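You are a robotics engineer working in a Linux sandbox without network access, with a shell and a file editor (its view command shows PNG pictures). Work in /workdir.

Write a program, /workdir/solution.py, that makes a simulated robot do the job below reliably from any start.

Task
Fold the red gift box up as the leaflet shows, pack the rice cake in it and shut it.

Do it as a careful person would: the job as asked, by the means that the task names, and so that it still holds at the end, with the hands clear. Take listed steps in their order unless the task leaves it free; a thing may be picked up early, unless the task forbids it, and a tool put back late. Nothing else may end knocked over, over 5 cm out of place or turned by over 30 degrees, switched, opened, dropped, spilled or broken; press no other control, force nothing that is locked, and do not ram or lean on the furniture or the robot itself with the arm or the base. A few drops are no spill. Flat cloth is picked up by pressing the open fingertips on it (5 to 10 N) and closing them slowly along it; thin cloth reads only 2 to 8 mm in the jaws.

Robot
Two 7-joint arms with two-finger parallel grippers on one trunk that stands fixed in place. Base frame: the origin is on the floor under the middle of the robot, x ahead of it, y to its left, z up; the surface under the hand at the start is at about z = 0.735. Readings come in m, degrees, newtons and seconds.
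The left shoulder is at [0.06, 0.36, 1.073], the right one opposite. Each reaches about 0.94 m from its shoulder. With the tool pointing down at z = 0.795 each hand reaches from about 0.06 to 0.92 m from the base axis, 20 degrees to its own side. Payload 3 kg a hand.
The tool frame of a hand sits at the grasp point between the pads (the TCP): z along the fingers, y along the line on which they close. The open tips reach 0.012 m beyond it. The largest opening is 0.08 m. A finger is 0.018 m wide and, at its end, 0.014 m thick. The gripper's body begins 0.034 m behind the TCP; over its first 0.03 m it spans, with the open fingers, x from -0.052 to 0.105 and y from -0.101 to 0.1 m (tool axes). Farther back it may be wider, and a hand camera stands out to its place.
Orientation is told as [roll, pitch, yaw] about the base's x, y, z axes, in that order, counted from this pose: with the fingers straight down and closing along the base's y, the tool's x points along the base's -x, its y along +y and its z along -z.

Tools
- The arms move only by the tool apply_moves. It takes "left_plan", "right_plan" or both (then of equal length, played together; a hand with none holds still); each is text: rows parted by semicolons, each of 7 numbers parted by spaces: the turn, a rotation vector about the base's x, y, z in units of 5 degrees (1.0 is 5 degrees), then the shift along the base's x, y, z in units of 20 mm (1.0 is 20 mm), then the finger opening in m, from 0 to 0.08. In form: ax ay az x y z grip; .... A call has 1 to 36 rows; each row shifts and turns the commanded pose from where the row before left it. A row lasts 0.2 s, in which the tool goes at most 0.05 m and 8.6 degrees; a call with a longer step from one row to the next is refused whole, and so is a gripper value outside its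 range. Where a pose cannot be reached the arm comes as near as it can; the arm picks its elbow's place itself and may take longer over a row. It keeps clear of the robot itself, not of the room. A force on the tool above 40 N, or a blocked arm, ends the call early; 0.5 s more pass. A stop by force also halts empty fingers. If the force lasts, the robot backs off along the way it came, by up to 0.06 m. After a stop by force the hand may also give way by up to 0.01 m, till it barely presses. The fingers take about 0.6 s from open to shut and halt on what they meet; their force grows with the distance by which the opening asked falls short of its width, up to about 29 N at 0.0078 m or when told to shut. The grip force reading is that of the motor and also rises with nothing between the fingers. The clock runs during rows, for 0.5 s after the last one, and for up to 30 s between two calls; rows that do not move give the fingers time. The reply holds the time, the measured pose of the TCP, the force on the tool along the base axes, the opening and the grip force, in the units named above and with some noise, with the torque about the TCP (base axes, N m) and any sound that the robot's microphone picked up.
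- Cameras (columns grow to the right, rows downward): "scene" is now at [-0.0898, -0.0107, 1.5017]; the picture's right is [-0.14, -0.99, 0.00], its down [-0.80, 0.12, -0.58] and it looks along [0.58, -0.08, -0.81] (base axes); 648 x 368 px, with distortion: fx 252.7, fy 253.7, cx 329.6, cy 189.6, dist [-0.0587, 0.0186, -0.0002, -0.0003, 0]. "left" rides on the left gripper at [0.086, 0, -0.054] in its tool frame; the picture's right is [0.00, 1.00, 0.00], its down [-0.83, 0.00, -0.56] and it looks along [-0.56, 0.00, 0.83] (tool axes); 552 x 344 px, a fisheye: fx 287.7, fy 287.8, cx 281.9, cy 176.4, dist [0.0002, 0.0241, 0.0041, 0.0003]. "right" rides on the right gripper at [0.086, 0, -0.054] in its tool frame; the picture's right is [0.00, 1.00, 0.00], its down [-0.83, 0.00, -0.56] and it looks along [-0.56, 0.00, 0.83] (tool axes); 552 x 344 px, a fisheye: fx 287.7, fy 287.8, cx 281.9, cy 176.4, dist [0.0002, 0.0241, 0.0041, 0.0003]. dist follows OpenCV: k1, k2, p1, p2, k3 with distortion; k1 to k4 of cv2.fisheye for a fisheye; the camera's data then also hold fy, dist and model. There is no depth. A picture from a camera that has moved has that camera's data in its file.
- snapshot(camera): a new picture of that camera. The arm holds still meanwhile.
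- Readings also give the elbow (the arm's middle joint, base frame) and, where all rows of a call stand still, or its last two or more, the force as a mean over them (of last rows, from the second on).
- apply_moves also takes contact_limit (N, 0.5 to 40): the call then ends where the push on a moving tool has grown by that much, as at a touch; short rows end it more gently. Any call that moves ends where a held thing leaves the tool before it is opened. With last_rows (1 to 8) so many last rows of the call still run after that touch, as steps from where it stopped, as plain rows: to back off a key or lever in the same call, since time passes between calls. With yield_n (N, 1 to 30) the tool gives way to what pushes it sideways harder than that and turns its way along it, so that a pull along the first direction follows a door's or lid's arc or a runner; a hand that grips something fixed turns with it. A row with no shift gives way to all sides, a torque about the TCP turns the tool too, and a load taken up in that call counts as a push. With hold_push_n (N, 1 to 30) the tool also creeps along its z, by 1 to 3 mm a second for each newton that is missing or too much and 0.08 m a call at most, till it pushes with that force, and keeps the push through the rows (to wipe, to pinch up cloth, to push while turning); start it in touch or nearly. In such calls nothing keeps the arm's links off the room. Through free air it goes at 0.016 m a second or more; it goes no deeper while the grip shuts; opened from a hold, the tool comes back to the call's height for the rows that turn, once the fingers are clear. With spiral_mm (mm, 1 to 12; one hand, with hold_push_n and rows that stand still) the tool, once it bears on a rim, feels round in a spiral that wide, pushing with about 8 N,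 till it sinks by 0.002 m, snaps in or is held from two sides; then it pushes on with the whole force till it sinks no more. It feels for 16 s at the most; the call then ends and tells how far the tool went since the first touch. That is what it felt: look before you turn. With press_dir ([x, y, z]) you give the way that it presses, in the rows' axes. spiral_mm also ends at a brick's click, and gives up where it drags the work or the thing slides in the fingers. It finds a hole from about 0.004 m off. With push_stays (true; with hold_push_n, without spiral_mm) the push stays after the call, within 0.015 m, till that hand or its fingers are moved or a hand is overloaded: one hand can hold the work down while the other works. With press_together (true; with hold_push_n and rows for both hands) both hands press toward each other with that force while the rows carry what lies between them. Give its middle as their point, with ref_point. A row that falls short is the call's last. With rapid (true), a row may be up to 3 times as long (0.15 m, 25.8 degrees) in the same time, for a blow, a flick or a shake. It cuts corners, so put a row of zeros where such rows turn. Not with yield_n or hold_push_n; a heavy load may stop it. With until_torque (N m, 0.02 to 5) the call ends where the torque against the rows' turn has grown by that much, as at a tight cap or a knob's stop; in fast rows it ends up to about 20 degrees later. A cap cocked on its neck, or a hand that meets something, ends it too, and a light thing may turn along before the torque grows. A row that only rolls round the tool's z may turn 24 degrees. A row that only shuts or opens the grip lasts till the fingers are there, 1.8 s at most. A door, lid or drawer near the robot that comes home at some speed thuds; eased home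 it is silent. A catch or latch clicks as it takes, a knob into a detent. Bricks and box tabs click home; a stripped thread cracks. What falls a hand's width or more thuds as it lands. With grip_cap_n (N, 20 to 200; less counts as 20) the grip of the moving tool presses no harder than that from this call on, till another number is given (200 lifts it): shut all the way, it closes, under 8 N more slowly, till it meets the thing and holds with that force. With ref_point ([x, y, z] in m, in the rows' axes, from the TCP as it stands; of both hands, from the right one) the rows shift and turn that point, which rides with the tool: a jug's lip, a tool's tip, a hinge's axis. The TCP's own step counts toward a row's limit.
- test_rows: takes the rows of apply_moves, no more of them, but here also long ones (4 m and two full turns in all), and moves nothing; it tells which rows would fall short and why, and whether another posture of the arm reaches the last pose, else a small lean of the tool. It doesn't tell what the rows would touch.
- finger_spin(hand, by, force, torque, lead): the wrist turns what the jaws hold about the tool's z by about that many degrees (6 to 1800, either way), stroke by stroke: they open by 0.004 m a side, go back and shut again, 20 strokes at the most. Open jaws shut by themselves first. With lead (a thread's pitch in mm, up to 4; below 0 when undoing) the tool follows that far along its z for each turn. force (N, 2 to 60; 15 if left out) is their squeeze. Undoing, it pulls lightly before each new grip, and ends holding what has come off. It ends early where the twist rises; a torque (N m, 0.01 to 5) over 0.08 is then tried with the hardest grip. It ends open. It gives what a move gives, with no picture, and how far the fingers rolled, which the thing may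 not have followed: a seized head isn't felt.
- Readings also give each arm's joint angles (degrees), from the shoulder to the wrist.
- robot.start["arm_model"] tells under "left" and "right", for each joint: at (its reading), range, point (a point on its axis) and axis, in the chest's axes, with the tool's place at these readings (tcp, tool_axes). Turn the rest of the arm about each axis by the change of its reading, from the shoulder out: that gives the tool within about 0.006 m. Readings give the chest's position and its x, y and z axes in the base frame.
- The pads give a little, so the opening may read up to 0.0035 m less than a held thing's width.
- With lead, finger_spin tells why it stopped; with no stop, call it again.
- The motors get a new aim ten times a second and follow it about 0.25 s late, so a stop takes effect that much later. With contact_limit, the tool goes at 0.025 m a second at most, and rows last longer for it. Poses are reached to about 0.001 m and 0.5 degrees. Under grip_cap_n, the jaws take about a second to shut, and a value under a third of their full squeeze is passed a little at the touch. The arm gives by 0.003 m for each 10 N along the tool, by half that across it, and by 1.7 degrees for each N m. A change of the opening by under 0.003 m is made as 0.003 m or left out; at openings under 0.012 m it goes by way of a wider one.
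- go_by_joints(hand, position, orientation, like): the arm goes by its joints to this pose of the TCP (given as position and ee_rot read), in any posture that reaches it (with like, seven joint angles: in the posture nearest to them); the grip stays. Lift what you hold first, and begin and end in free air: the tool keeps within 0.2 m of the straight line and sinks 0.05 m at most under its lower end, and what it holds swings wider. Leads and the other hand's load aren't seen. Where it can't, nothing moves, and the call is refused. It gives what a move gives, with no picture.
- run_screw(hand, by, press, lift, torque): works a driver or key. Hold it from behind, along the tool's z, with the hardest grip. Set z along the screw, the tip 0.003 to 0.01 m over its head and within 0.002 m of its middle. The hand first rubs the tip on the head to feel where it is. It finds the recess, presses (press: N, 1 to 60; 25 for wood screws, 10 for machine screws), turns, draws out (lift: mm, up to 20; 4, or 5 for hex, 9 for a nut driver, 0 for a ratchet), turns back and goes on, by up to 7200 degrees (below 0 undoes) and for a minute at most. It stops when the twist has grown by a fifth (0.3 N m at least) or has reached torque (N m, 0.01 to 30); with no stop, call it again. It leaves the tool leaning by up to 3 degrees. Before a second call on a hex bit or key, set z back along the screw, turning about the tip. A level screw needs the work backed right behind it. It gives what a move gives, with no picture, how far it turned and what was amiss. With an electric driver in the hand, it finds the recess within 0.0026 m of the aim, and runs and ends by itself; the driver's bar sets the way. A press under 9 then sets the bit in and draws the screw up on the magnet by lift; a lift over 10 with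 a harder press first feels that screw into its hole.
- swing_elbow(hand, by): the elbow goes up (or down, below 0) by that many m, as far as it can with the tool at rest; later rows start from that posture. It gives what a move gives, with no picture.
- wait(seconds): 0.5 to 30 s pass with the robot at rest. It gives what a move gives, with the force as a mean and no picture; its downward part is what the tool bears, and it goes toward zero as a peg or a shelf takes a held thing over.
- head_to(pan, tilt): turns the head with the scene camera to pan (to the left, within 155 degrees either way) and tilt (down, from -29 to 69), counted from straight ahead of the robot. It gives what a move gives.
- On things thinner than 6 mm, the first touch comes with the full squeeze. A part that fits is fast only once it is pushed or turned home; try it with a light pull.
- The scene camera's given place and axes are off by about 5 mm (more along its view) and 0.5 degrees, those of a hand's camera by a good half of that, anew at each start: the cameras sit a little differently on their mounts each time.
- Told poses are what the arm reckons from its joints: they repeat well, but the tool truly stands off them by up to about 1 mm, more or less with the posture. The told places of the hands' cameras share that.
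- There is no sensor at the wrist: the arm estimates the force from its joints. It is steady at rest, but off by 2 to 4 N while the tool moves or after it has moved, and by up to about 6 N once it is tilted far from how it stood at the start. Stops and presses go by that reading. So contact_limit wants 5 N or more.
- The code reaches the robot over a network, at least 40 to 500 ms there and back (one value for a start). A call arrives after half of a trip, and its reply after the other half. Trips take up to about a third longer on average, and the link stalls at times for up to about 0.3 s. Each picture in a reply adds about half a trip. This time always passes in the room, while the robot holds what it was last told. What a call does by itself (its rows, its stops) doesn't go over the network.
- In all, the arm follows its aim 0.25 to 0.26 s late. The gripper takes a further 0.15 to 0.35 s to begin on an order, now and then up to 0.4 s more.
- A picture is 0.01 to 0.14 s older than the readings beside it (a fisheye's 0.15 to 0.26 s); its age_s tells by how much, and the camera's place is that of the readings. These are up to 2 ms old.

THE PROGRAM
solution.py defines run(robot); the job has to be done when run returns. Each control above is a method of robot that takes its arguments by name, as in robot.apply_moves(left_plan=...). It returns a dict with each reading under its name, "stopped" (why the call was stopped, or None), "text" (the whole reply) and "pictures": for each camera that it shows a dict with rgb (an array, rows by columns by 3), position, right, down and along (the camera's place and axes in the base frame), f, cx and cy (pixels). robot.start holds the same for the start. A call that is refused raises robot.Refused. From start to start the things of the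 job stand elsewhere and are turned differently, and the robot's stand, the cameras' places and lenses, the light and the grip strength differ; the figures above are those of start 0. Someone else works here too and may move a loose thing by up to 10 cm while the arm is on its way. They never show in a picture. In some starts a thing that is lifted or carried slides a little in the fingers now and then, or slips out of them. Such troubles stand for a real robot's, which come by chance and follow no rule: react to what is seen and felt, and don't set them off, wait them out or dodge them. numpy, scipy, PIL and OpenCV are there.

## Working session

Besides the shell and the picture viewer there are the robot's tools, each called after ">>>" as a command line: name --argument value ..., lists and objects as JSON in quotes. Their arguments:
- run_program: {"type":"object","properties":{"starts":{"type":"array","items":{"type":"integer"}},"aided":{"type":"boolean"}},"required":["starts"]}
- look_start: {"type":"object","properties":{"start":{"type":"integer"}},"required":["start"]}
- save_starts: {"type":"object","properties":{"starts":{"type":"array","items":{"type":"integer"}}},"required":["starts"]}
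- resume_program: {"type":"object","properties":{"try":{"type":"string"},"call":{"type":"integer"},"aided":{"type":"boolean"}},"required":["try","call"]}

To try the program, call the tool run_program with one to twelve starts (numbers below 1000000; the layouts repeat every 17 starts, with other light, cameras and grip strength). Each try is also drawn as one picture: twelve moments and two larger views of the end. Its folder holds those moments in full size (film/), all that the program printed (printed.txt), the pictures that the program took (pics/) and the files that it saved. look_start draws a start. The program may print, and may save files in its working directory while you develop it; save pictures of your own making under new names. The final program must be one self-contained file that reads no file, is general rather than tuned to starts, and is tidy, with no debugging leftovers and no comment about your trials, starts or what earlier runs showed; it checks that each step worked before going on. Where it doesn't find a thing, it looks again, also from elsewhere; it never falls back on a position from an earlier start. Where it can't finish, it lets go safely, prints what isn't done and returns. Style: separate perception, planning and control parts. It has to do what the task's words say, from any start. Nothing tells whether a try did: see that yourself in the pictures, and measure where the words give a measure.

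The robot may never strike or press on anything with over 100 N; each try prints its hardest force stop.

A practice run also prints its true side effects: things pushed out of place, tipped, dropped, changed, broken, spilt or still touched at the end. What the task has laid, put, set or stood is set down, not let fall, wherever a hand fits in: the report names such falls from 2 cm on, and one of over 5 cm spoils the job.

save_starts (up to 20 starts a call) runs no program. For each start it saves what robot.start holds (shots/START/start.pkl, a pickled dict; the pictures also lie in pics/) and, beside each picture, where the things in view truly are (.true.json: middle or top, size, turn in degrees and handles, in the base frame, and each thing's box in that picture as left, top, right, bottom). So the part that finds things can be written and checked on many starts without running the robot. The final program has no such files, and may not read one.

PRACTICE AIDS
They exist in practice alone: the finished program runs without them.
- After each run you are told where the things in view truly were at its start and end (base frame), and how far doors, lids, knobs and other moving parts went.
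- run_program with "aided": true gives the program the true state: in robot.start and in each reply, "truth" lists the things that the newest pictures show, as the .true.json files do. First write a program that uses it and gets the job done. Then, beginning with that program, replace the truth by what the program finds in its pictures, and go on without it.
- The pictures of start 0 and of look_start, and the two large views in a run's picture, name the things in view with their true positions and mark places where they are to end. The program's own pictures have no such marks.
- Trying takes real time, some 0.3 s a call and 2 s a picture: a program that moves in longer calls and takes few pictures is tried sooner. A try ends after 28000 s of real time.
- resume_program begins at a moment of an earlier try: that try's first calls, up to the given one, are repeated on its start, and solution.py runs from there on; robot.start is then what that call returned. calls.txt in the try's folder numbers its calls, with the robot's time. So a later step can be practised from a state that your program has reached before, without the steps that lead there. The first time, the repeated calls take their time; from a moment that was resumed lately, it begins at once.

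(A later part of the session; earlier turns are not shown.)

```bash
cd /workdir; cat src/d_job.py
```

```text
# ---------------------------------------------------------------------------------------------
# The job, step by step
# ---------------------------------------------------------------------------------------------

PLAIN, MIRRORED = 1, -1  # mirrored, a plan for the right hand and the right side is played by the left hand on the left side
SIDE = {PLAIN: "right", MIRRORED: "left"}
TRIES = 3
ARM_STIFFNESS = 4.5  # N for each mm


class GiveUp(Exception):
    """A step did not work however often it was tried."""


class Job:
    def __init__(self, robot):
        self.arms = Arms(robot)
        self.eyes = Eyes(self.arms)
        self.box = self.board = self.cake = None
        self.seen = FLAT
        self.moved_last = ()

    # Means that all steps share

    def now(self, side):
        return self.arms.aimed(self.box.frame.mirrored(side))

    def angle(self, crease):
        return self.box.angles[crease]

    def wall_and_lid(self):
        return self.angle("back wall"), self.angle("back wall") + self.angle("lid")

    def expect(self, angles, shift=0):
        self.box = Box(self.box.frame.moved(shift), {**self.box.angles, **angles})

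    def play(self, side, beats, later=(), **options):
        """After a stop, a hand that holds the box goes back to where it began."""
        frame, before = self.box.frame.mirrored(side), self.now(side)
        hands = {hand for each in beats for hand in each.ways}
        pinching = {hand for hand in hands if self.arms.pinches(frame.hand(hand))}
        self.moved_last = [frame.hand(hand) for hand in hands]
        try:
            self.arms.play(frame, beats, later, **options)
        except Trouble:
            holders = {hand: before[hand] for hand in HANDS if hand not in hands or hand in pinching and self.arms.pinches(frame.hand(hand))}
            if holders:
                self.arms.play(frame, [beat(FOLD, **holders)])
            raise

    def within_reach(self, side, plans):
        """The first of the plans that stretches neither arm, else the one that stretches them least."""
        frame = self.box.frame.mirrored(side)

        def stretch(plan):
            return max(self.arms.arm[frame.hand(hand)].stretch(frame.pose_to_base(pose)) for each in plan for hand, way in each.ways.items() for pose in way)
        return min(plans, key=lambda plan: max(stretch(plan), 1))

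    def bear_down(self, side, hand, force):
        """A hand that touches the card sinks or rises until it presses with about that force."""
        missing = force - self.arms.force(self.box.frame.mirrored(side).hand(hand))[2]
        if abs(missing) > 3:
            self.play(side, bear_down(self.now(side), hand, np.clip(missing / ARM_STIFFNESS, -3, 3.5)))

    def back_off(self):
        free = [hand for hand in self.moved_last if not self.arms.pinches(hand)]
        if free:
            with contextlib.suppress(Trouble):
                self.arms.play(GROUND, draw_back(self.arms.aimed(GROUND), free))

    def look(self, changed=()):
        """Measures the box anew; if it is not to be made out, again from farther off."""
        for _ in range(TRIES):
            box = locate_box(self.box, self.eyes.views(), changed, self.seen, 1.2 if any(map(self.arms.pinches, HANDS)) else 3)
            if box:
                self.box, self.seen = box, box.angles
                return
            self.back_off()
        raise GiveUp("the box is not to be seen")

    def attempt(self, what, step, *arguments):
        """Repeats a step until it tells that it has worked."""
        for _ in range(TRIES):
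            try:
                if step(*arguments):
                    return
                print(f"Trying to {what}: it has not worked yet.")
            except Trouble as trouble:
                print(f"Trying to {what}: {trouble}.")
                self.back_off()
                if self.board:
                    self.look([crease for crease in ("front wall", "back wall", "lid") if self.angle(crease) < 80])
        raise GiveUp(f"could not {what}")

    def folded(self, crease, expected, least):
        """Looks whether a crease has been folded far enough."""
        self.expect({crease: expected})
        self.look([crease])
        return (self.angle(crease) - least) * (expected - least) >= 0

    def hold(self, side, hand, plan):
        """Unless the hand pinches card already, it takes hold by the plan."""
        def take():
            self.play(side, plan(self.now(side)))
            if not self.arms.pinches(holder):
                raise Trouble("the jaws are empty")
            return True
        holder = self.box.frame.mirrored(side).hand(hand)
        if not self.arms.pinches(holder):
            self.attempt("take hold of the box", take)

    def hold_front_wall(self, side=PLAIN):
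        self.hold(side, "left", lambda now: take_front_wall(now, self.angle("front wall")))

    def hold_lid(self, low):
        self.hold(MIRRORED, "left", lambda now: take_lid(now, *self.wall_and_lid(), low))

    def regrip_lid(self, low, changed):
        """Lets the box settle on the board before it is measured."""
        self.play(MIRRORED, set_gap(self.now(MIRRORED), "left", 30))
        self.look(changed)
        self.play(MIRRORED, retake_lid(*self.wall_and_lid(), low))

    # Finding things and making room

    def survey(self):
        blank = find_blank(self.eyes.views())
        if not blank:
            pan, tilt = self.arms.reply["head pan, tilt"]
            self.arms.call("head_to", pan=-20 * np.sign(pan), tilt=tilt)
            self.arms.play(GROUND.moved(420, -120), survey(0))
            return False
        self.box, views = blank, []
        for view in (0, 1):
            self.play(PLAIN, survey(view))
            views += self.eyes.views()
        blank = self.eyes.calibrate(find_blank(views) or blank, views)
        if blank:
            self.box, self.board = blank, find_board(views, blank.frame)
            self.cake = find_cake(views, self.board, self.board.origin, 560)
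        return bool(blank)

    def search_cake(self):
        """The left hand looks down where the cake was last seen, then round about."""
        middle = self.cake.centre if self.cake else self.board.to_base((-60, BOARD_HALF[1], 20))
        for u, v in ((0, 0), (-120, 60), (-60, -150), (-140, -330)):
            frame = cake_frame(self.cake or Cake(middle, 90, 0))
            frame = Frame(middle + (u, v, 0), frame.yaw if u == v == 0 else 0)
            self.arms.play(frame, over_cake(self.arms.aimed(frame), 190))
            cake = find_cake(self.eyes.views(), self.board, frame.origin, 260)
            if cake:
                self.cake = cake
                return
        raise GiveUp("the rice cake is not to be seen")

    def make_room(self):
        self.arms.spread_elbows()
        self.attempt("find the flat box", self.survey)
        if not self.cake:
            self.search_cake()
        if not choose_workplace(self.board, self.cake):
            self.attempt("move the rice cake aside", self.move_cake_aside)

    def move_cake_aside(self):
        place = choose_cake_place(self.board, self.workplace())
        self.attempt("pick the rice cake up", self.pick_cake)
        self.set_cake_down(place)
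        self.search_cake()
        self.play(PLAIN, survey(1))
        return np.linalg.norm(self.cake.centre - place.centre) < 40

    def workplace(self):
        return choose_workplace(self.board, self.cake) or choose_workplace(self.board) or self.board.moved(-160)

    # Leaflet step 2: front and back wall

    def fold_long_walls(self):
        side = MIRRORED if self.box.frame.yaw > 20 else PLAIN
        self.attempt("ease the back crease", self.ease_back_crease, side)
        self.attempt("fold the front wall", self.fold_front_wall, side)
        self.attempt("fold the back wall", self.fold_back_wall, side)
        self.attempt("bring the box to the workplace", self.carry_box, side)
        if side == MIRRORED:
            self.play(side, let_go_front(self.now(side)))
            self.look()

    def overhang(self):
        return -BOARD_HALF[0] - self.board.from_base(self.box.frame.to_base((-HALF_WIDTH - WALL, 0, 0)))[0]

    def slide_to_edge(self):
        distance = 26 - self.overhang()
        self.play(PLAIN, self.within_reach(PLAIN, [slide_forward(distance, *edges) for edges in ((WING_EDGE, WING_EDGE), (WING_EDGE, FLAP_EDGE), (FLAP_EDGE, WING_EDGE))]))
        self.expect({}, -distance)
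        self.look()
        return self.overhang() > 12

    def offer_front_edge(self):
        """A pad only gets under the front edge where that overhangs the board."""
        if self.overhang() < 12 and self.angle("front wall") < 12:
            self.attempt("slide the blank over the board's edge", self.slide_to_edge)

    def press_blank(self, side, u, force):
        self.play(side, touch_blank(self.now(side), u))
        self.bear_down(side, "right", force)

    def ease_back_crease(self, side):
        self.offer_front_edge()
        self.press_blank(side, 70, 22)
        self.play(side, ease_back_crease(self.now(side)))
        self.press_blank(side, 12, 27)
        self.play(side, leave_front_edge())
        self.expect({"front wall": 0}, 3)
        return self.folded("back wall", 11, 6)

    def fold_front_wall(self, side):
        self.offer_front_edge()
        if self.now(side)["right"].point[2] > 25:
            self.press_blank(side, 12, 27)
        self.play(side, fold_front_wall(self.now(side)))
        self.expect({"back wall": 11}, 2)
        return self.folded("front wall", 64, 48)

    def fold_back_wall(self, side):
        self.play(side, hold_side_flap())
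        self.bear_down(side, "left", 18)
        wall = max(self.angle("back wall"), 11)
        self.play(side, self.within_reach(side, [fold_back_wall(self.now(side), wall, *jaws) for jaws in ((10, 76), (-32, 40))]))
        self.expect({}, -6)
        return self.folded("back wall", 61, 46)

    def carry_box(self, side):
        self.hold_front_wall(side)
        frame, target = self.box.frame.mirrored(side), self.workplace()
        self.play(side, carry(self.now(side), *frame.from_base(target.origin)[:2], side * (target.yaw - frame.yaw)))
        self.box = self.box._replace(frame=target)
        self.look()
        return np.linalg.norm(self.box.frame.origin - target.origin) < 15 and abs(self.box.frame.yaw - target.yaw) < 6

    # Leaflet steps 3 and 4: ears and outer walls

    def fold_ears_and_flaps(self):
        for end in ("back", "front"):
            self.attempt(f"fold the right {end} ear", self.fold_ear, PLAIN, end)
        self.attempt("raise the right side", self.raise_side, PLAIN)
        self.expect({"back wall": self.angle("back wall") + 3})
        self.hold_lid(False)
        self.play(PLAIN, let_go_front(self.now(PLAIN)))
        self.look()
        for end in ("front", "back"):
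            self.attempt(f"fold the left {end} ear", self.fold_ear, MIRRORED, end)
        self.regrip_lid(False, ["back wall"])
        self.attempt("raise the left side", self.raise_side, MIRRORED)

    def hold_for_side(self, side):
        if side == PLAIN:
            self.hold_front_wall()
        else:
            self.hold_lid(False)

    def fold_ear(self, side, end):
        self.hold_for_side(side)
        self.play(side, fold_ear(1 if end == "back" else -1, self.angle(f"{end} wall") + 1))
        self.expect({"back wall": min(self.angle("back wall"), 53)})
        return self.folded(f"{SIDE[side]} {end} ear", 70, 48)

    def raise_side(self, side):
        self.hold_for_side(side)
        self.play(side, raise_side(self.now(side), *{PLAIN: (224, 4), MIRRORED: (98, 6.5)}[side]))
        return self.folded(f"{SIDE[side]} outer wall", 45, 32)

    # Leaflet step 5: inner walls

    def fold_double_walls(self):
        self.attempt("set the front and back wall upright", self.bar_left_side)
        self.attempt("fold the right double wall", self.fold_double_wall, PLAIN)
        self.hold_lid(True)
        self.lift_bar()
        self.attempt("fold the left double wall", self.fold_double_wall, MIRRORED)

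    def bar_left_side(self):
        """The left palm holds the left flap over the ears, and with them both long walls, while the right side is folded."""
        self.hold_lid(False)
        if self.angle("left wall top") > 70:
            self.lift_bar()
        self.attempt("right the back wall", self.right_back_wall)
        self.play(MIRRORED, bar_side(self.now(MIRRORED)))
        self.play(MIRRORED, let_go_lid(self.now(MIRRORED)))
        self.play(PLAIN, park(self.now(PLAIN)))
        self.expect({"front wall": 84, "back wall": 85, "lid": 0, "right outer wall": 18, "left outer wall": 90, "left wall top": 90,
                     "left front ear": 90, "left back ear": 90}, 15)
        self.look(["back wall", "front wall", "right outer wall"])
        return min(self.angle("front wall"), self.angle("back wall")) > 72

    def right_back_wall(self):
        self.hold_lid(False)
        self.play(MIRRORED, swing_lid(self.now(MIRRORED), 85 - self.angle("back wall")))
        self.expect({"lid": 4}, -5)
        return self.folded("back wall", 80, 66)

    def lift_bar(self):
        self.play(MIRRORED, lift_bar(self.now(MIRRORED)))
        self.expect({"left outer wall": 47, "left wall top": 54, "left front ear": 83})
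        self.regrip_lid(True, ["left outer wall"])

    def fold_double_wall(self, side):
        outer, top, inner = (f"{SIDE[side]} {part}" for part in ("outer wall", "wall top", "inner wall"))
        if side == MIRRORED:
            self.hold_lid(True)
        self.arms.heard = ""
        with contextlib.suppress(Trouble):
            self.play(side, roll_side(side == PLAIN or self.angle(outer) < 34))
            self.latch(side)
        latched = "click" in self.arms.heard
        if latched:
            self.expect({outer: 90, top: 82, inner: 98, f"{SIDE[side]} front ear": 90, f"{SIDE[side]} back ear": 90, "front wall": 88, "back wall": 88})
            if side == MIRRORED:
                self.play(side, let_go_lid(self.now(side)))
        self.play(side, leave_side(self.now(side)))
        self.look([] if latched else [outer, top, inner])
        return latched

    def latch(self, side):
        """The tab lies over its slot when the double wall is squeezed just flat, but a hard squeeze keeps it from going down."""
        hand, asked = SIDE[side], 7.0
        self.play(side, seat_side())
        for _ in range(7):
            self.play(side, squeeze_side(asked, 21))
            gap, grip = self.arms.gap(hand), self.arms.grip(hand)
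            if gap < DOUBLE_WALL - 1.5:
                return
            for stroke in (press_side(asked, 10.5), squeeze_side(asked, 13)):
                if "click" not in self.arms.heard:
                    self.play(side, stroke)
            if "click" in self.arms.heard:
                self.play(side, squeeze_side(0, 20))
                return
            stiffness = np.clip(grip / max(gap - asked, 0.5), 2, 8)
            asked = max(DOUBLE_WALL - (10 if gap < DOUBLE_WALL + 0.5 else max(12, grip + 3)) / stiffness, 0)

    # The rice cake

    def open_lid(self):
        self.attempt("fold the left lid wing", self.fold_wing, MIRRORED)
        self.attempt("bend the lid back", self.push_lid_back)
        self.play(PLAIN, leave_side(self.now(PLAIN)))
        self.look()

    def push_lid_back(self):
        self.hold(PLAIN, "right", clamp_side)
        self.play(MIRRORED, push_lid_back(self.now(MIRRORED), self.angle("back wall")))
        return self.folded("lid", -53, -38)

    def holds_cake(self):
        return self.arms.aim["left"].gap == CAKE_GAP and self.arms.grip("left") > 2.5

    def cake_stays(self):
        """Looks whether the cake still lies where the hand is going."""
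        before, self.cake = self.cake, follow_cake(self.eyes.views(), self.board, self.cake)
        if not self.cake:
            self.cake = before
            raise Trouble("the rice cake is out of sight")
        return np.linalg.norm(self.cake.centre - before.centre) < 12

    def pick_cake(self):
        self.moved_last = ["left"]
        self.search_cake()
        for _ in range(TRIES):
            frame = cake_frame(self.cake)
            self.arms.play(frame, over_cake(self.arms.aimed(frame), 70))
            if self.cake_stays():
                break
        frame = cake_frame(self.cake)
        self.arms.play(frame, over_cake(self.arms.aimed(frame), 50)[:1])
        self.arms.play(frame, astride_cake(), contact_limit=6)
        if not self.cake_stays():
            raise Trouble("the rice cake has moved")
        self.arms.play(frame, lift_cake())
        if not self.holds_cake():
            self.set_cake_down(self.cake)
        return self.holds_cake()

    def set_cake_down(self, place):
        frame = cake_frame(place)
        self.arms.play(frame, set_cake_down(self.arms.aimed(frame)))
        self.cake = place

    def pack_cake(self):
        self.attempt("pack the rice cake", self.lay_cake)
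        self.play(MIRRORED, park(self.now(MIRRORED)))

    def lay_cake(self):
        if not self.holds_cake():
            self.attempt("pick the rice cake up", self.pick_cake)
        self.play(PLAIN, bring_cake(self.now(PLAIN)), lay_cake(0))
        if self.holds_cake():
            cake = find_held_cake(self.eyes.views(), self.arms.aim["left"])
            self.play(PLAIN, lay_cake(np.clip(-self.box.frame.from_base(cake.centre)[1], -30, 30)))
        self.look()
        return cake_is_inside(self.box, self.eyes.views())

    # Leaflet steps 6 and 7: wings, tuck flap and lid

    def fold_lid_flaps(self):
        self.attempt("right the lid", self.right_lid)
        self.attempt("fold the tuck flap", self.fold_tuck)
        self.hold(PLAIN, "left", take_side_wall)
        self.play(MIRRORED, let_go_lid(self.now(MIRRORED)))
        self.look(["lid"])
        self.attempt("fold the right lid wing", self.fold_wing, PLAIN)
        self.play(PLAIN, park(self.now(PLAIN)))
        self.play(MIRRORED, leave_side(self.now(MIRRORED)))
        self.look(["lid"])

    def right_lid(self):
        self.hold_lid(True)
        self.play(MIRRORED, set_lid(self.now(MIRRORED), *self.wall_and_lid(), [(88, 103), (88, 85)]))
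        return self.folded("lid", -2, -15)

    def fold_tuck(self):
        self.hold_lid(True)
        self.play(PLAIN, fold_tuck(*self.wall_and_lid()))
        return self.folded("tuck flap", 66, 48)

    def fold_wing(self, side):
        if side == PLAIN:
            self.hold(PLAIN, "left", take_side_wall)
        else:
            self.hold(PLAIN, "right", clamp_side)
        wall, lid = self.wall_and_lid()
        self.play(side, fold_wing(self.now(side), wall, lid + 3))
        self.expect({"lid": self.angle("lid") - 7 * (side == PLAIN)})
        return self.folded(f"{SIDE[side]} lid wing", 74, 52)

    def shut_lid(self):
        self.attempt("shut the lid", self.tuck_lid_in)

    def guide_wings(self):
        wall, lid = self.wall_and_lid()
        self.play(PLAIN, take_wings(wall, lid) + wings_in(wall, lid, 147) + crease_lid(wall))
        self.expect({"left lid wing": 87, "right lid wing": 87, "tuck flap": 63}, -4)
        return self.folded("lid", 35, 24)

    def tuck_lid_in(self):
        if self.angle("lid") < 24:
            self.attempt("guide the wings into the box", self.guide_wings)
        self.play(MIRRORED, hold_wall_top())
        if self.angle("lid") < 40:
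            self.expect({"lid": 41}, 3)
        self.look()
        wall, lid = self.wall_and_lid()
        if self.angle("lid") < 70:
            self.play(MIRRORED, take_ridge(wall, lid, min(self.angle("tuck flap"), 64)) + lower_lid(wall) + tuck_in(wall) + press_lid())
        else:
            self.play(MIRRORED, reach_over_lid() + press_lid())
        for side in (PLAIN, MIRRORED):
            self.play(side, park(self.now(side)))
        self.expect({"tuck flap": 88}, 5)
        level = self.folded("lid", 90, 82)
        if lid_is_down(self.box, self.eyes.views()):
            return level
        self.expect({"lid": 46, "tuck flap": 48})
        return False

    def let_go(self):
        if self.holds_cake():
            self.set_cake_down(self.cake)
        now = self.arms.aimed(GROUND)
        self.arms.play(GROUND, [beat(**{hand: now[hand]._replace(gap=max(now[hand].gap, 24)) for hand in HANDS})])
        for _ in range(2):
            self.arms.play(GROUND, draw_back(self.arms.aimed(GROUND), HANDS))


def run(robot):
    job = Job(robot)
    stages = [("finding the things", job.make_room), ("front and back wall", job.fold_long_walls), ("ears and outer walls", job.fold_ears_and_flaps),
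              ("inner walls", job.fold_double_walls), ("opening the lid", job.open_lid), ("packing the rice cake", job.pack_cake),
              ("lid wings and tuck flap", job.fold_lid_flaps), ("shutting the lid", job.shut_lid)]
    for index, (_, stage) in enumerate(stages):
        try:
            stage()
        except (GiveUp, Trouble) as reason:
            print(f"Stopped: {reason}. Not done: {', '.join(name for name, _ in stages[index:])}.")
            with contextlib.suppress(Trouble):
                job.let_go()
            return
    print("The box is folded, packed and shut.")
```

```bash
cd /workdir; cat src/a_control.py
```

```text
"""Fold the gift box as its leaflet shows, pack the rice cake and shut the lid.

Lengths are in mm and angles in degrees unless they go to the robot. Work is planned in the box
frame: origin on the board under the middle of the box floor, u toward the lid, v to the left, z up.
"""
import contextlib
import re
from collections import namedtuple

import cv2
import numpy as np
from scipy import ndimage
from scipy.spatial.transform import Rotation

HANDS = ("left", "right")
FINGERS_DOWN = np.diag([-1.0, 1.0, -1.0])
TIP = 12.2  # how far the fingertips reach beyond the TCP

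Pose = namedtuple("Pose", "point axes gap")


class Trouble(Exception):
    """A step did not go as planned."""


def turn(axis, angle):
    return Rotation.from_euler(axis, angle, degrees=True).as_matrix()


def cos_sin(angle):
    return np.cos(np.radians(angle)), np.sin(np.radians(angle))


def steps(start, end, size=12):
    return np.linspace(start, end, int(np.ceil(abs(end - start) / size)) + 1)


def angle_between(axes, other):
    return np.degrees(np.arccos(np.clip((np.trace(axes @ other.T) - 1) / 2, -1, 1)))


class Frame:
    """A level frame on the board. Mirrored, it swaps left and right, hands included."""

    def __init__(self, origin, yaw, side=1):
        self.origin, self.yaw, self.side = np.array(origin, float), yaw, side
        self.flip = np.diag([1.0, side, 1.0])
        self.axes = turn("z", yaw) @ self.flip

    def mirrored(self, side=-1):
        return Frame(self.origin, self.yaw, self.side * side)

    def moved(self, u=0.0, v=0.0, z=0.0, yaw=0.0):
        return Frame(self.to_base((u, v, z)), self.yaw + self.side * yaw, self.side)

    def to_base(self, points):
        return np.asarray(points, float) @ self.axes.T + self.origin

    def from_base(self, points):
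        return (np.asarray(points, float) - self.origin) @ self.axes

    def hand(self, name):
        return name if self.side > 0 else HANDS[name == "left"]

    def pose_to_base(self, pose):
        return Pose(self.to_base(pose.point), self.axes @ pose.axes @ self.flip, pose.gap)

    def pose_from_base(self, pose):
        return Pose(self.from_base(pose.point), self.axes.T @ pose.axes @ self.flip, pose.gap)


# ---------------------------------------------------------------------------------------------
# Control
# ---------------------------------------------------------------------------------------------

FAST, BRISK, FOLD, SLOW = 45, 22, 10, 4  # mm a row
ROW_TURN, CALL_ROWS = 8.3, 36

Beat = namedtuple("Beat", "step rows ways free")


def beat(step=FAST, rows=1, **ways):
    """One stretch that both hands play together; each way is a pose or a list of poses."""
    return Beat(step, rows, {hand: [way] if isinstance(way, Pose) else list(way) for hand, way in ways.items()}, False)


def fly(**ways):
    """A first beat through free air, on which an arm may take up another posture."""
    return beat(**ways)._replace(free=True)


def tilt_and_twist(axes):
    rotation = Rotation.from_matrix(axes @ FINGERS_DOWN)
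    _, _, z, w = rotation.as_quat()
    twist = (2 * np.arctan2(z, w) + np.pi) % (2 * np.pi) - np.pi
    return np.append((rotation * Rotation.from_euler("z", -twist)).as_rotvec()[:2], twist)


def blend(start, end, share):
    """A pose between two others; the hand never twists the far way round, where the wrist's range ends."""
    x, y, twist = (1 - share) * tilt_and_twist(start.axes) + share * tilt_and_twist(end.axes)
    axes = (Rotation.from_rotvec([x, y, 0]) * Rotation.from_euler("z", twist)).as_matrix() @ FINGERS_DOWN
    return Pose(start.point + share * (end.point - start.point), axes, end.gap)


def refined(way):
    return [way[0]] + [blend(a, b, share) for a, b in zip(way, way[1:])
                       for share in np.linspace(0, 1, 2 + int(angle_between(a.axes, b.axes) / 20))[1:]]


def rows_along(way, step):
    """How many rows it takes to reach each pose of a way from its first."""
    legs = [max(np.linalg.norm(b.point - a.point) / step, angle_between(a.axes, b.axes) / ROW_TURN, 1e-6)
            for a, b in zip(way, way[1:])]
    return np.concatenate([[0], np.cumsum(legs)])


def sample(way, marks, count):
    poses = []
    for mark in np.linspace(0, marks[-1], count + 1)[1:]:
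        leg = min(np.searchsorted(marks, mark - 1e-9), len(way) - 1)
        poses.append(blend(way[leg - 1], way[leg], (mark - marks[leg - 1]) / (marks[leg] - marks[leg - 1])))
    return poses


def row_text(start, end):
    swing = Rotation.from_matrix(end.axes @ start.axes.T).as_rotvec(degrees=True)
    numbers = [*swing / 5, *(end.point - start.point) / 20, end.gap / 1000]
    return " ".join(f"{number:.5f}" for number in numbers)


class Arm:
    """Kinematics of one arm, for many postures at once."""

    def __init__(self, start, hand):
        model, chest = start["arm_model"][hand], np.array(start["chest position"])
        to_base = np.array(start["chest axes"]).T
        self.home, self.limits = np.radians(model["at"]), np.radians(model["range"]).T
        self.points = (np.array(model["point"]) @ to_base.T + chest) * 1000
        self.axes = np.array(model["axis"]) @ to_base.T
        self.axes /= np.linalg.norm(self.axes, axis=1, keepdims=True)
        self.tcp = (to_base @ model["tcp"] + chest) * 1000
        self.tool = to_base @ np.array(model["tool_axes"]).T
        self.outward = 1 if hand == "left" else -1

    def forward(self, joints):
        """The joints' points and axes, the TCP and the tool's axes."""
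        swing, shift = np.eye(3) + np.zeros((len(joints), 3, 3)), np.zeros((len(joints), 3))
        points, axes = [], []
        for point, axis, angle in zip(self.points, self.axes, (joints - self.home).T):
            points.append(swing @ point + shift)
            axes.append(swing @ axis)
            swing = swing @ Rotation.from_rotvec(angle[:, None] * axis).as_matrix()
            shift = points[-1] - swing @ point
        return np.stack(points, 1), np.stack(axes, 1), swing @ self.tcp + shift, swing @ self.tool

    def reach(self, pose, joints, rounds, plane=None):
        """Least-motion steps toward the pose, as the controller takes them; a plane's normal also places the elbow."""
        for _ in range(rounds):
            points, axes, tcp, tool = self.forward(joints)
            error = np.hstack([(pose.point - tcp) / 300, Rotation.from_matrix(pose.axes @ tool.transpose(0, 2, 1)).as_rotvec()])
            rates = np.dstack([np.cross(axes, tcp[:, None] - points) / 300, axes])
            if plane is not None:
                lift = np.einsum("njk,nk->nj", np.cross(axes, points[:, 3:4] - points), plane) * (np.arange(7) < 3)
                error = np.column_stack([error, np.einsum("nk,nk->n", points[:, 0] - points[:, 3], plane) / 300])
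                rates = np.dstack([rates, lift / 300])
            gram = rates.transpose(0, 2, 1) @ rates + 1e-4 * np.eye(error.shape[1])
            step = (rates @ np.linalg.solve(gram, error[..., None]))[..., 0]
            joints = joints + step / np.maximum(1, np.abs(step).max(1, keepdims=True) / 0.3)
        return joints, np.linalg.norm(error, axis=1)

    def swivel_axes(self, wrist):
        """The outward and upward directions across the line from the shoulder to the wrist."""
        along = wrist - self.points[0]
        level = np.cross([0, 0, 1], along)
        up = np.cross(along, level)
        return self.outward * level / np.linalg.norm(level, axis=-1, keepdims=True), up / np.linalg.norm(up, axis=-1, keepdims=True)

    def swivel(self, joints):
        """How far the elbow is swung outward from upright."""
        points = self.forward(joints)[0]
        out, up = (((points[:, 3] - points[:, 0]) * axis).sum(1) for axis in self.swivel_axes(points[:, 4]))
        return np.degrees(np.arctan2(out, up))

    def swung(self, pose, joints, swivel):
        """The postures with the tool still at the pose and the elbow swung to the given angles, which must be near."""
        out, up = self.swivel_axes(self.forward(joints)[0][:, 4])
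        c, s = cos_sin(np.reshape(swivel, (-1, 1)))
        return self.reach(pose, joints, 4, c * out - s * up)[0]

    def swings(self, pose, joints):
        """For each posture, itself and those to which the elbow can be swung without meeting a limit or flipping the wrist."""
        found = [joints]
        for step in (-10, 10):
            now = joints
            for _ in range(7):
                swivel = self.swivel(now) + step
                then = self.swung(pose, now, swivel)
                free = (self.room(then) > np.minimum(0.5, self.room(now))) & (np.abs(then - now).max(1) < 0.5)
                now = np.where((free & (np.abs(swivel - 55) < np.maximum(40, np.abs(swivel - step - 55))))[:, None], then, now)
                found.append(now)
        return np.stack(found, 1)

    def elbow_out(self, pose):
        """A posture for the pose from which the elbow can be swung without passing over the shoulder."""
        heading = -self.outward * np.degrees(np.arctan2(*(pose.point - self.points[0])[1::-1]))
        joints = self.reach(pose, np.radians([[heading - 60, 45, 80, 130, -45, 65, 0]]), 30)[0]
        for swivel in steps(self.swivel(joints)[0], 20):
            joints = self.swung(pose, joints, swivel)
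        joints[:, 6] = (joints[:, 6] - self.limits[0, 6]) % (2 * np.pi) + self.limits[0, 6]
        return joints

    def stretch(self, pose):
        """How far the wrist is from the shoulder, as a share of what the arm reaches with ease."""
        return np.linalg.norm(pose.point - 220 * pose.axes[:, 2] - self.points[0]) / 770

    def room(self, joints):
        """The least distance of a joint from its limit, or of the wrist from lying straight, in tens of degrees."""
        low, high = self.limits
        return np.degrees(np.minimum(np.minimum(joints - low, high - joints).min(1), joints[:, 5])) / 10

    def follow(self, joints, poses):
        """Where each posture ends after the poses, and its ease on the way: from 1 on, it has room and keeps the elbow out."""
        ease = np.full(len(joints), np.inf)
        for pose in poses:
            before, (joints, error) = joints, self.reach(pose, joints, 3)
            ease = np.min([ease, self.room(joints), 3 - error / 0.004, 3.2 - np.degrees(np.abs(joints - before)).max(1) / 10,
                           self.swivel(joints) / 12], axis=0)
        return joints, ease


class Arms:
    """Plays planned beats on the robot and keeps track of where both hands were sent."""

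    def __init__(self, robot):
        self.robot, self.reply = robot, robot.start
        self.arm = {hand: Arm(robot.start, hand) for hand in HANDS}
        self.aim = {hand: self.measured(hand) for hand in HANDS}
        self.heard = ""

    def call(self, control, **arguments):
        try:
            self.reply = {**self.reply, **getattr(self.robot, control)(**arguments)}
        except self.robot.Refused as refusal:
            raise Trouble(str(refusal)) from refusal
        self.heard += self.reply["text"].partition("heard:")[2]
        return self.reply

    def measured(self, hand):
        axes = Rotation.from_euler("xyz", self.reply[hand + "_ee_rot"], degrees=True).as_matrix() @ FINGERS_DOWN
        return Pose(np.array(self.reply[hand + "_position"]) * 1000, axes, float(np.clip(self.gap(hand), 0, 80)))

    def gap(self, hand):
        return self.reply[hand + "_finger_gap"] * 1000

    def grip(self, hand):
        return self.reply[hand + "_grip_force"]

    def pinches(self, hand):
        """Whether the jaws, told to shut, have card between them."""
        return self.aim[hand].gap == 0 and 1.5 < self.gap(hand) < 13

    def force(self, hand):
        return np.array(self.reply[hand + "_force"])

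    def joints(self, hand):
        return np.radians([self.reply[hand + "_joint angles"]])

    def aimed(self, frame):
        return {hand: frame.pose_from_base(self.aim[frame.hand(hand)]) for hand in HANDS}

    def settle(self, hand):
        """Takes the pose of a hand that bears no load as its aim, since the controller's own aim drifts at stops and releases."""
        if np.linalg.norm(self.force(hand)) < 7:
            self.aim[hand] = self.measured(hand)._replace(gap=self.aim[hand].gap)

    def tracks(self, frame, beats):
        """The pose of each hand after every row, beginning with the one it starts from."""
        tracks = {hand: [self.aim[hand]] for hand in HANDS}
        for step, least, ways, _ in beats:
            ways = {frame.hand(hand): refined([tracks[frame.hand(hand)][-1]] + [frame.pose_to_base(pose) for pose in way])
                    for hand, way in ways.items()}
            marks = {hand: rows_along(way, step) for hand, way in ways.items()}
            count = max([least] + [int(np.ceil(mark[-1] - 0.01)) for mark in marks.values()])
            for hand, track in tracks.items():
                track += sample(ways[hand], marks[hand], count) if hand in ways else [track[-1]] * count
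        return tracks

    def play(self, frame, beats, later=(), **options):
        """Later beats are not played, but the elbows are placed to suit them too."""
        free = beats[0].free
        flight = len(self.tracks(frame, beats[:1])["left"]) if free and len(beats) + len(later) > 1 else 0
        hands = {frame.hand(hand) for each in (*beats, *later) for hand in each.ways}
        tracks = self.tracks(frame, [*beats, *later])
        whole = all([self.place_elbow(hand, tracks[hand], 1 if free else 0.3, flight) for hand in sorted(hands)])
        for hand in map(frame.hand, beats[0].ways if free else ()):
            self.settle(hand)
        self.send(self.tracks(frame, beats if whole else beats[:1]), options)
        if not whole:
            tracks = self.tracks(frame, [*beats[1:], *later])
            for hand in sorted(hands):
                self.place_elbow(hand, tracks[hand], 1, 0)
            self.send(self.tracks(frame, beats[1:]), options)

    def place_elbow(self, hand, track, enough, flight):
        """Swings the elbow, with the tool at rest, to where the arm follows the track best.

        Tells whether that will do, or another swing is due after the first poses of the track, the flight.
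        """
        arm, joints = self.arm[hand], self.joints(hand)
        if track[-1] is track[0] or arm.swivel(joints)[0] < 4 or arm.follow(joints, track[1:])[1][0] >= enough:
            return True
        postures = arm.swings(track[0], joints)[0]
        ease, whole = arm.follow(postures, track)[1], True
        if flight and ease.max() < 1:
            landed, first = arm.follow(postures, track[:flight])
            second = arm.follow(arm.swings(track[flight - 1], landed).reshape(-1, 7), track[flight - 1:])[1]
            in_two = np.minimum(first, second.reshape(len(postures), -1).max(1))
            if in_two.max() > ease.max() + 0.2:
                ease, whole = in_two, False
        rise = arm.forward(postures)[0][:, 3, 2] - arm.forward(joints)[0][0, 3, 2]
        best = np.argmax(np.minimum(ease, 1.8) + 0.2 * (np.abs(rise) < 1) - arm.swivel(postures) / 400)
        if abs(rise[best]) >= 1:
            self.call("swing_elbow", hand=hand, by=float(rise[best]) / 1000)
            self.settle(hand)
        return whole

    def send(self, tracks, options):
        """Card that gives way in the jaws is reported as a thing lost, and a hand that presses may be stopped by a jolt:
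        the rows go on after the first kind of stop, and twice after the second.
        """
        jolts = 0
        while len(tracks["left"]) > 1:
            parts = {hand: track[:CALL_ROWS + 1] for hand, track in tracks.items()}
            moving = [hand for hand, part in parts.items() if part[-1] is not part[0]] or HANDS
            self.call("apply_moves", **options, **{hand + "_plan": ";".join(map(row_text, parts[hand], parts[hand][1:])) for hand in moving})
            stop = self.reply["stopped"] or ""
            self.aim = {hand: part[-1] for hand, part in parts.items()}
            if not stop and "out of reach" not in self.reply["text"]:
                tracks = {hand: track[CALL_ROWS:] for hand, track in tracks.items()}
                continue
            rows = min([len(parts["left"]) - 1] + [int(row) for row in re.findall(r"row (\d+)", stop)])
            self.aim = {hand: self.measured(hand)._replace(gap=parts[hand][rows].gap) for hand in HANDS}
            jolts += "held thing left" not in stop
            if not stop or jolts > 2 or "contact_limit" in options:
                raise Trouble(stop or "a hand fell short")
            reached = rows - np.argmin([sum(np.linalg.norm(parts[hand][row].point - self.aim[hand].point) for hand in moving).round()
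                                        for row in range(rows, 0, -1)])
            tracks = {hand: [self.aim[hand]] + [blend(self.aim[hand], track[reached], share) for share in (1 / 3, 2 / 3)] + track[reached:]
                      for hand, track in tracks.items()}

    def spread_elbows(self):
        for hand, pose in self.aim.items():
            angles = Rotation.from_matrix(pose.axes @ FINGERS_DOWN).as_euler("xyz", degrees=True)
            self.call("go_by_joints", hand=hand, position=list(pose.point / 1000), orientation=list(angles),
                      like=list(np.degrees(self.arm[hand].elbow_out(pose)[0])))
```

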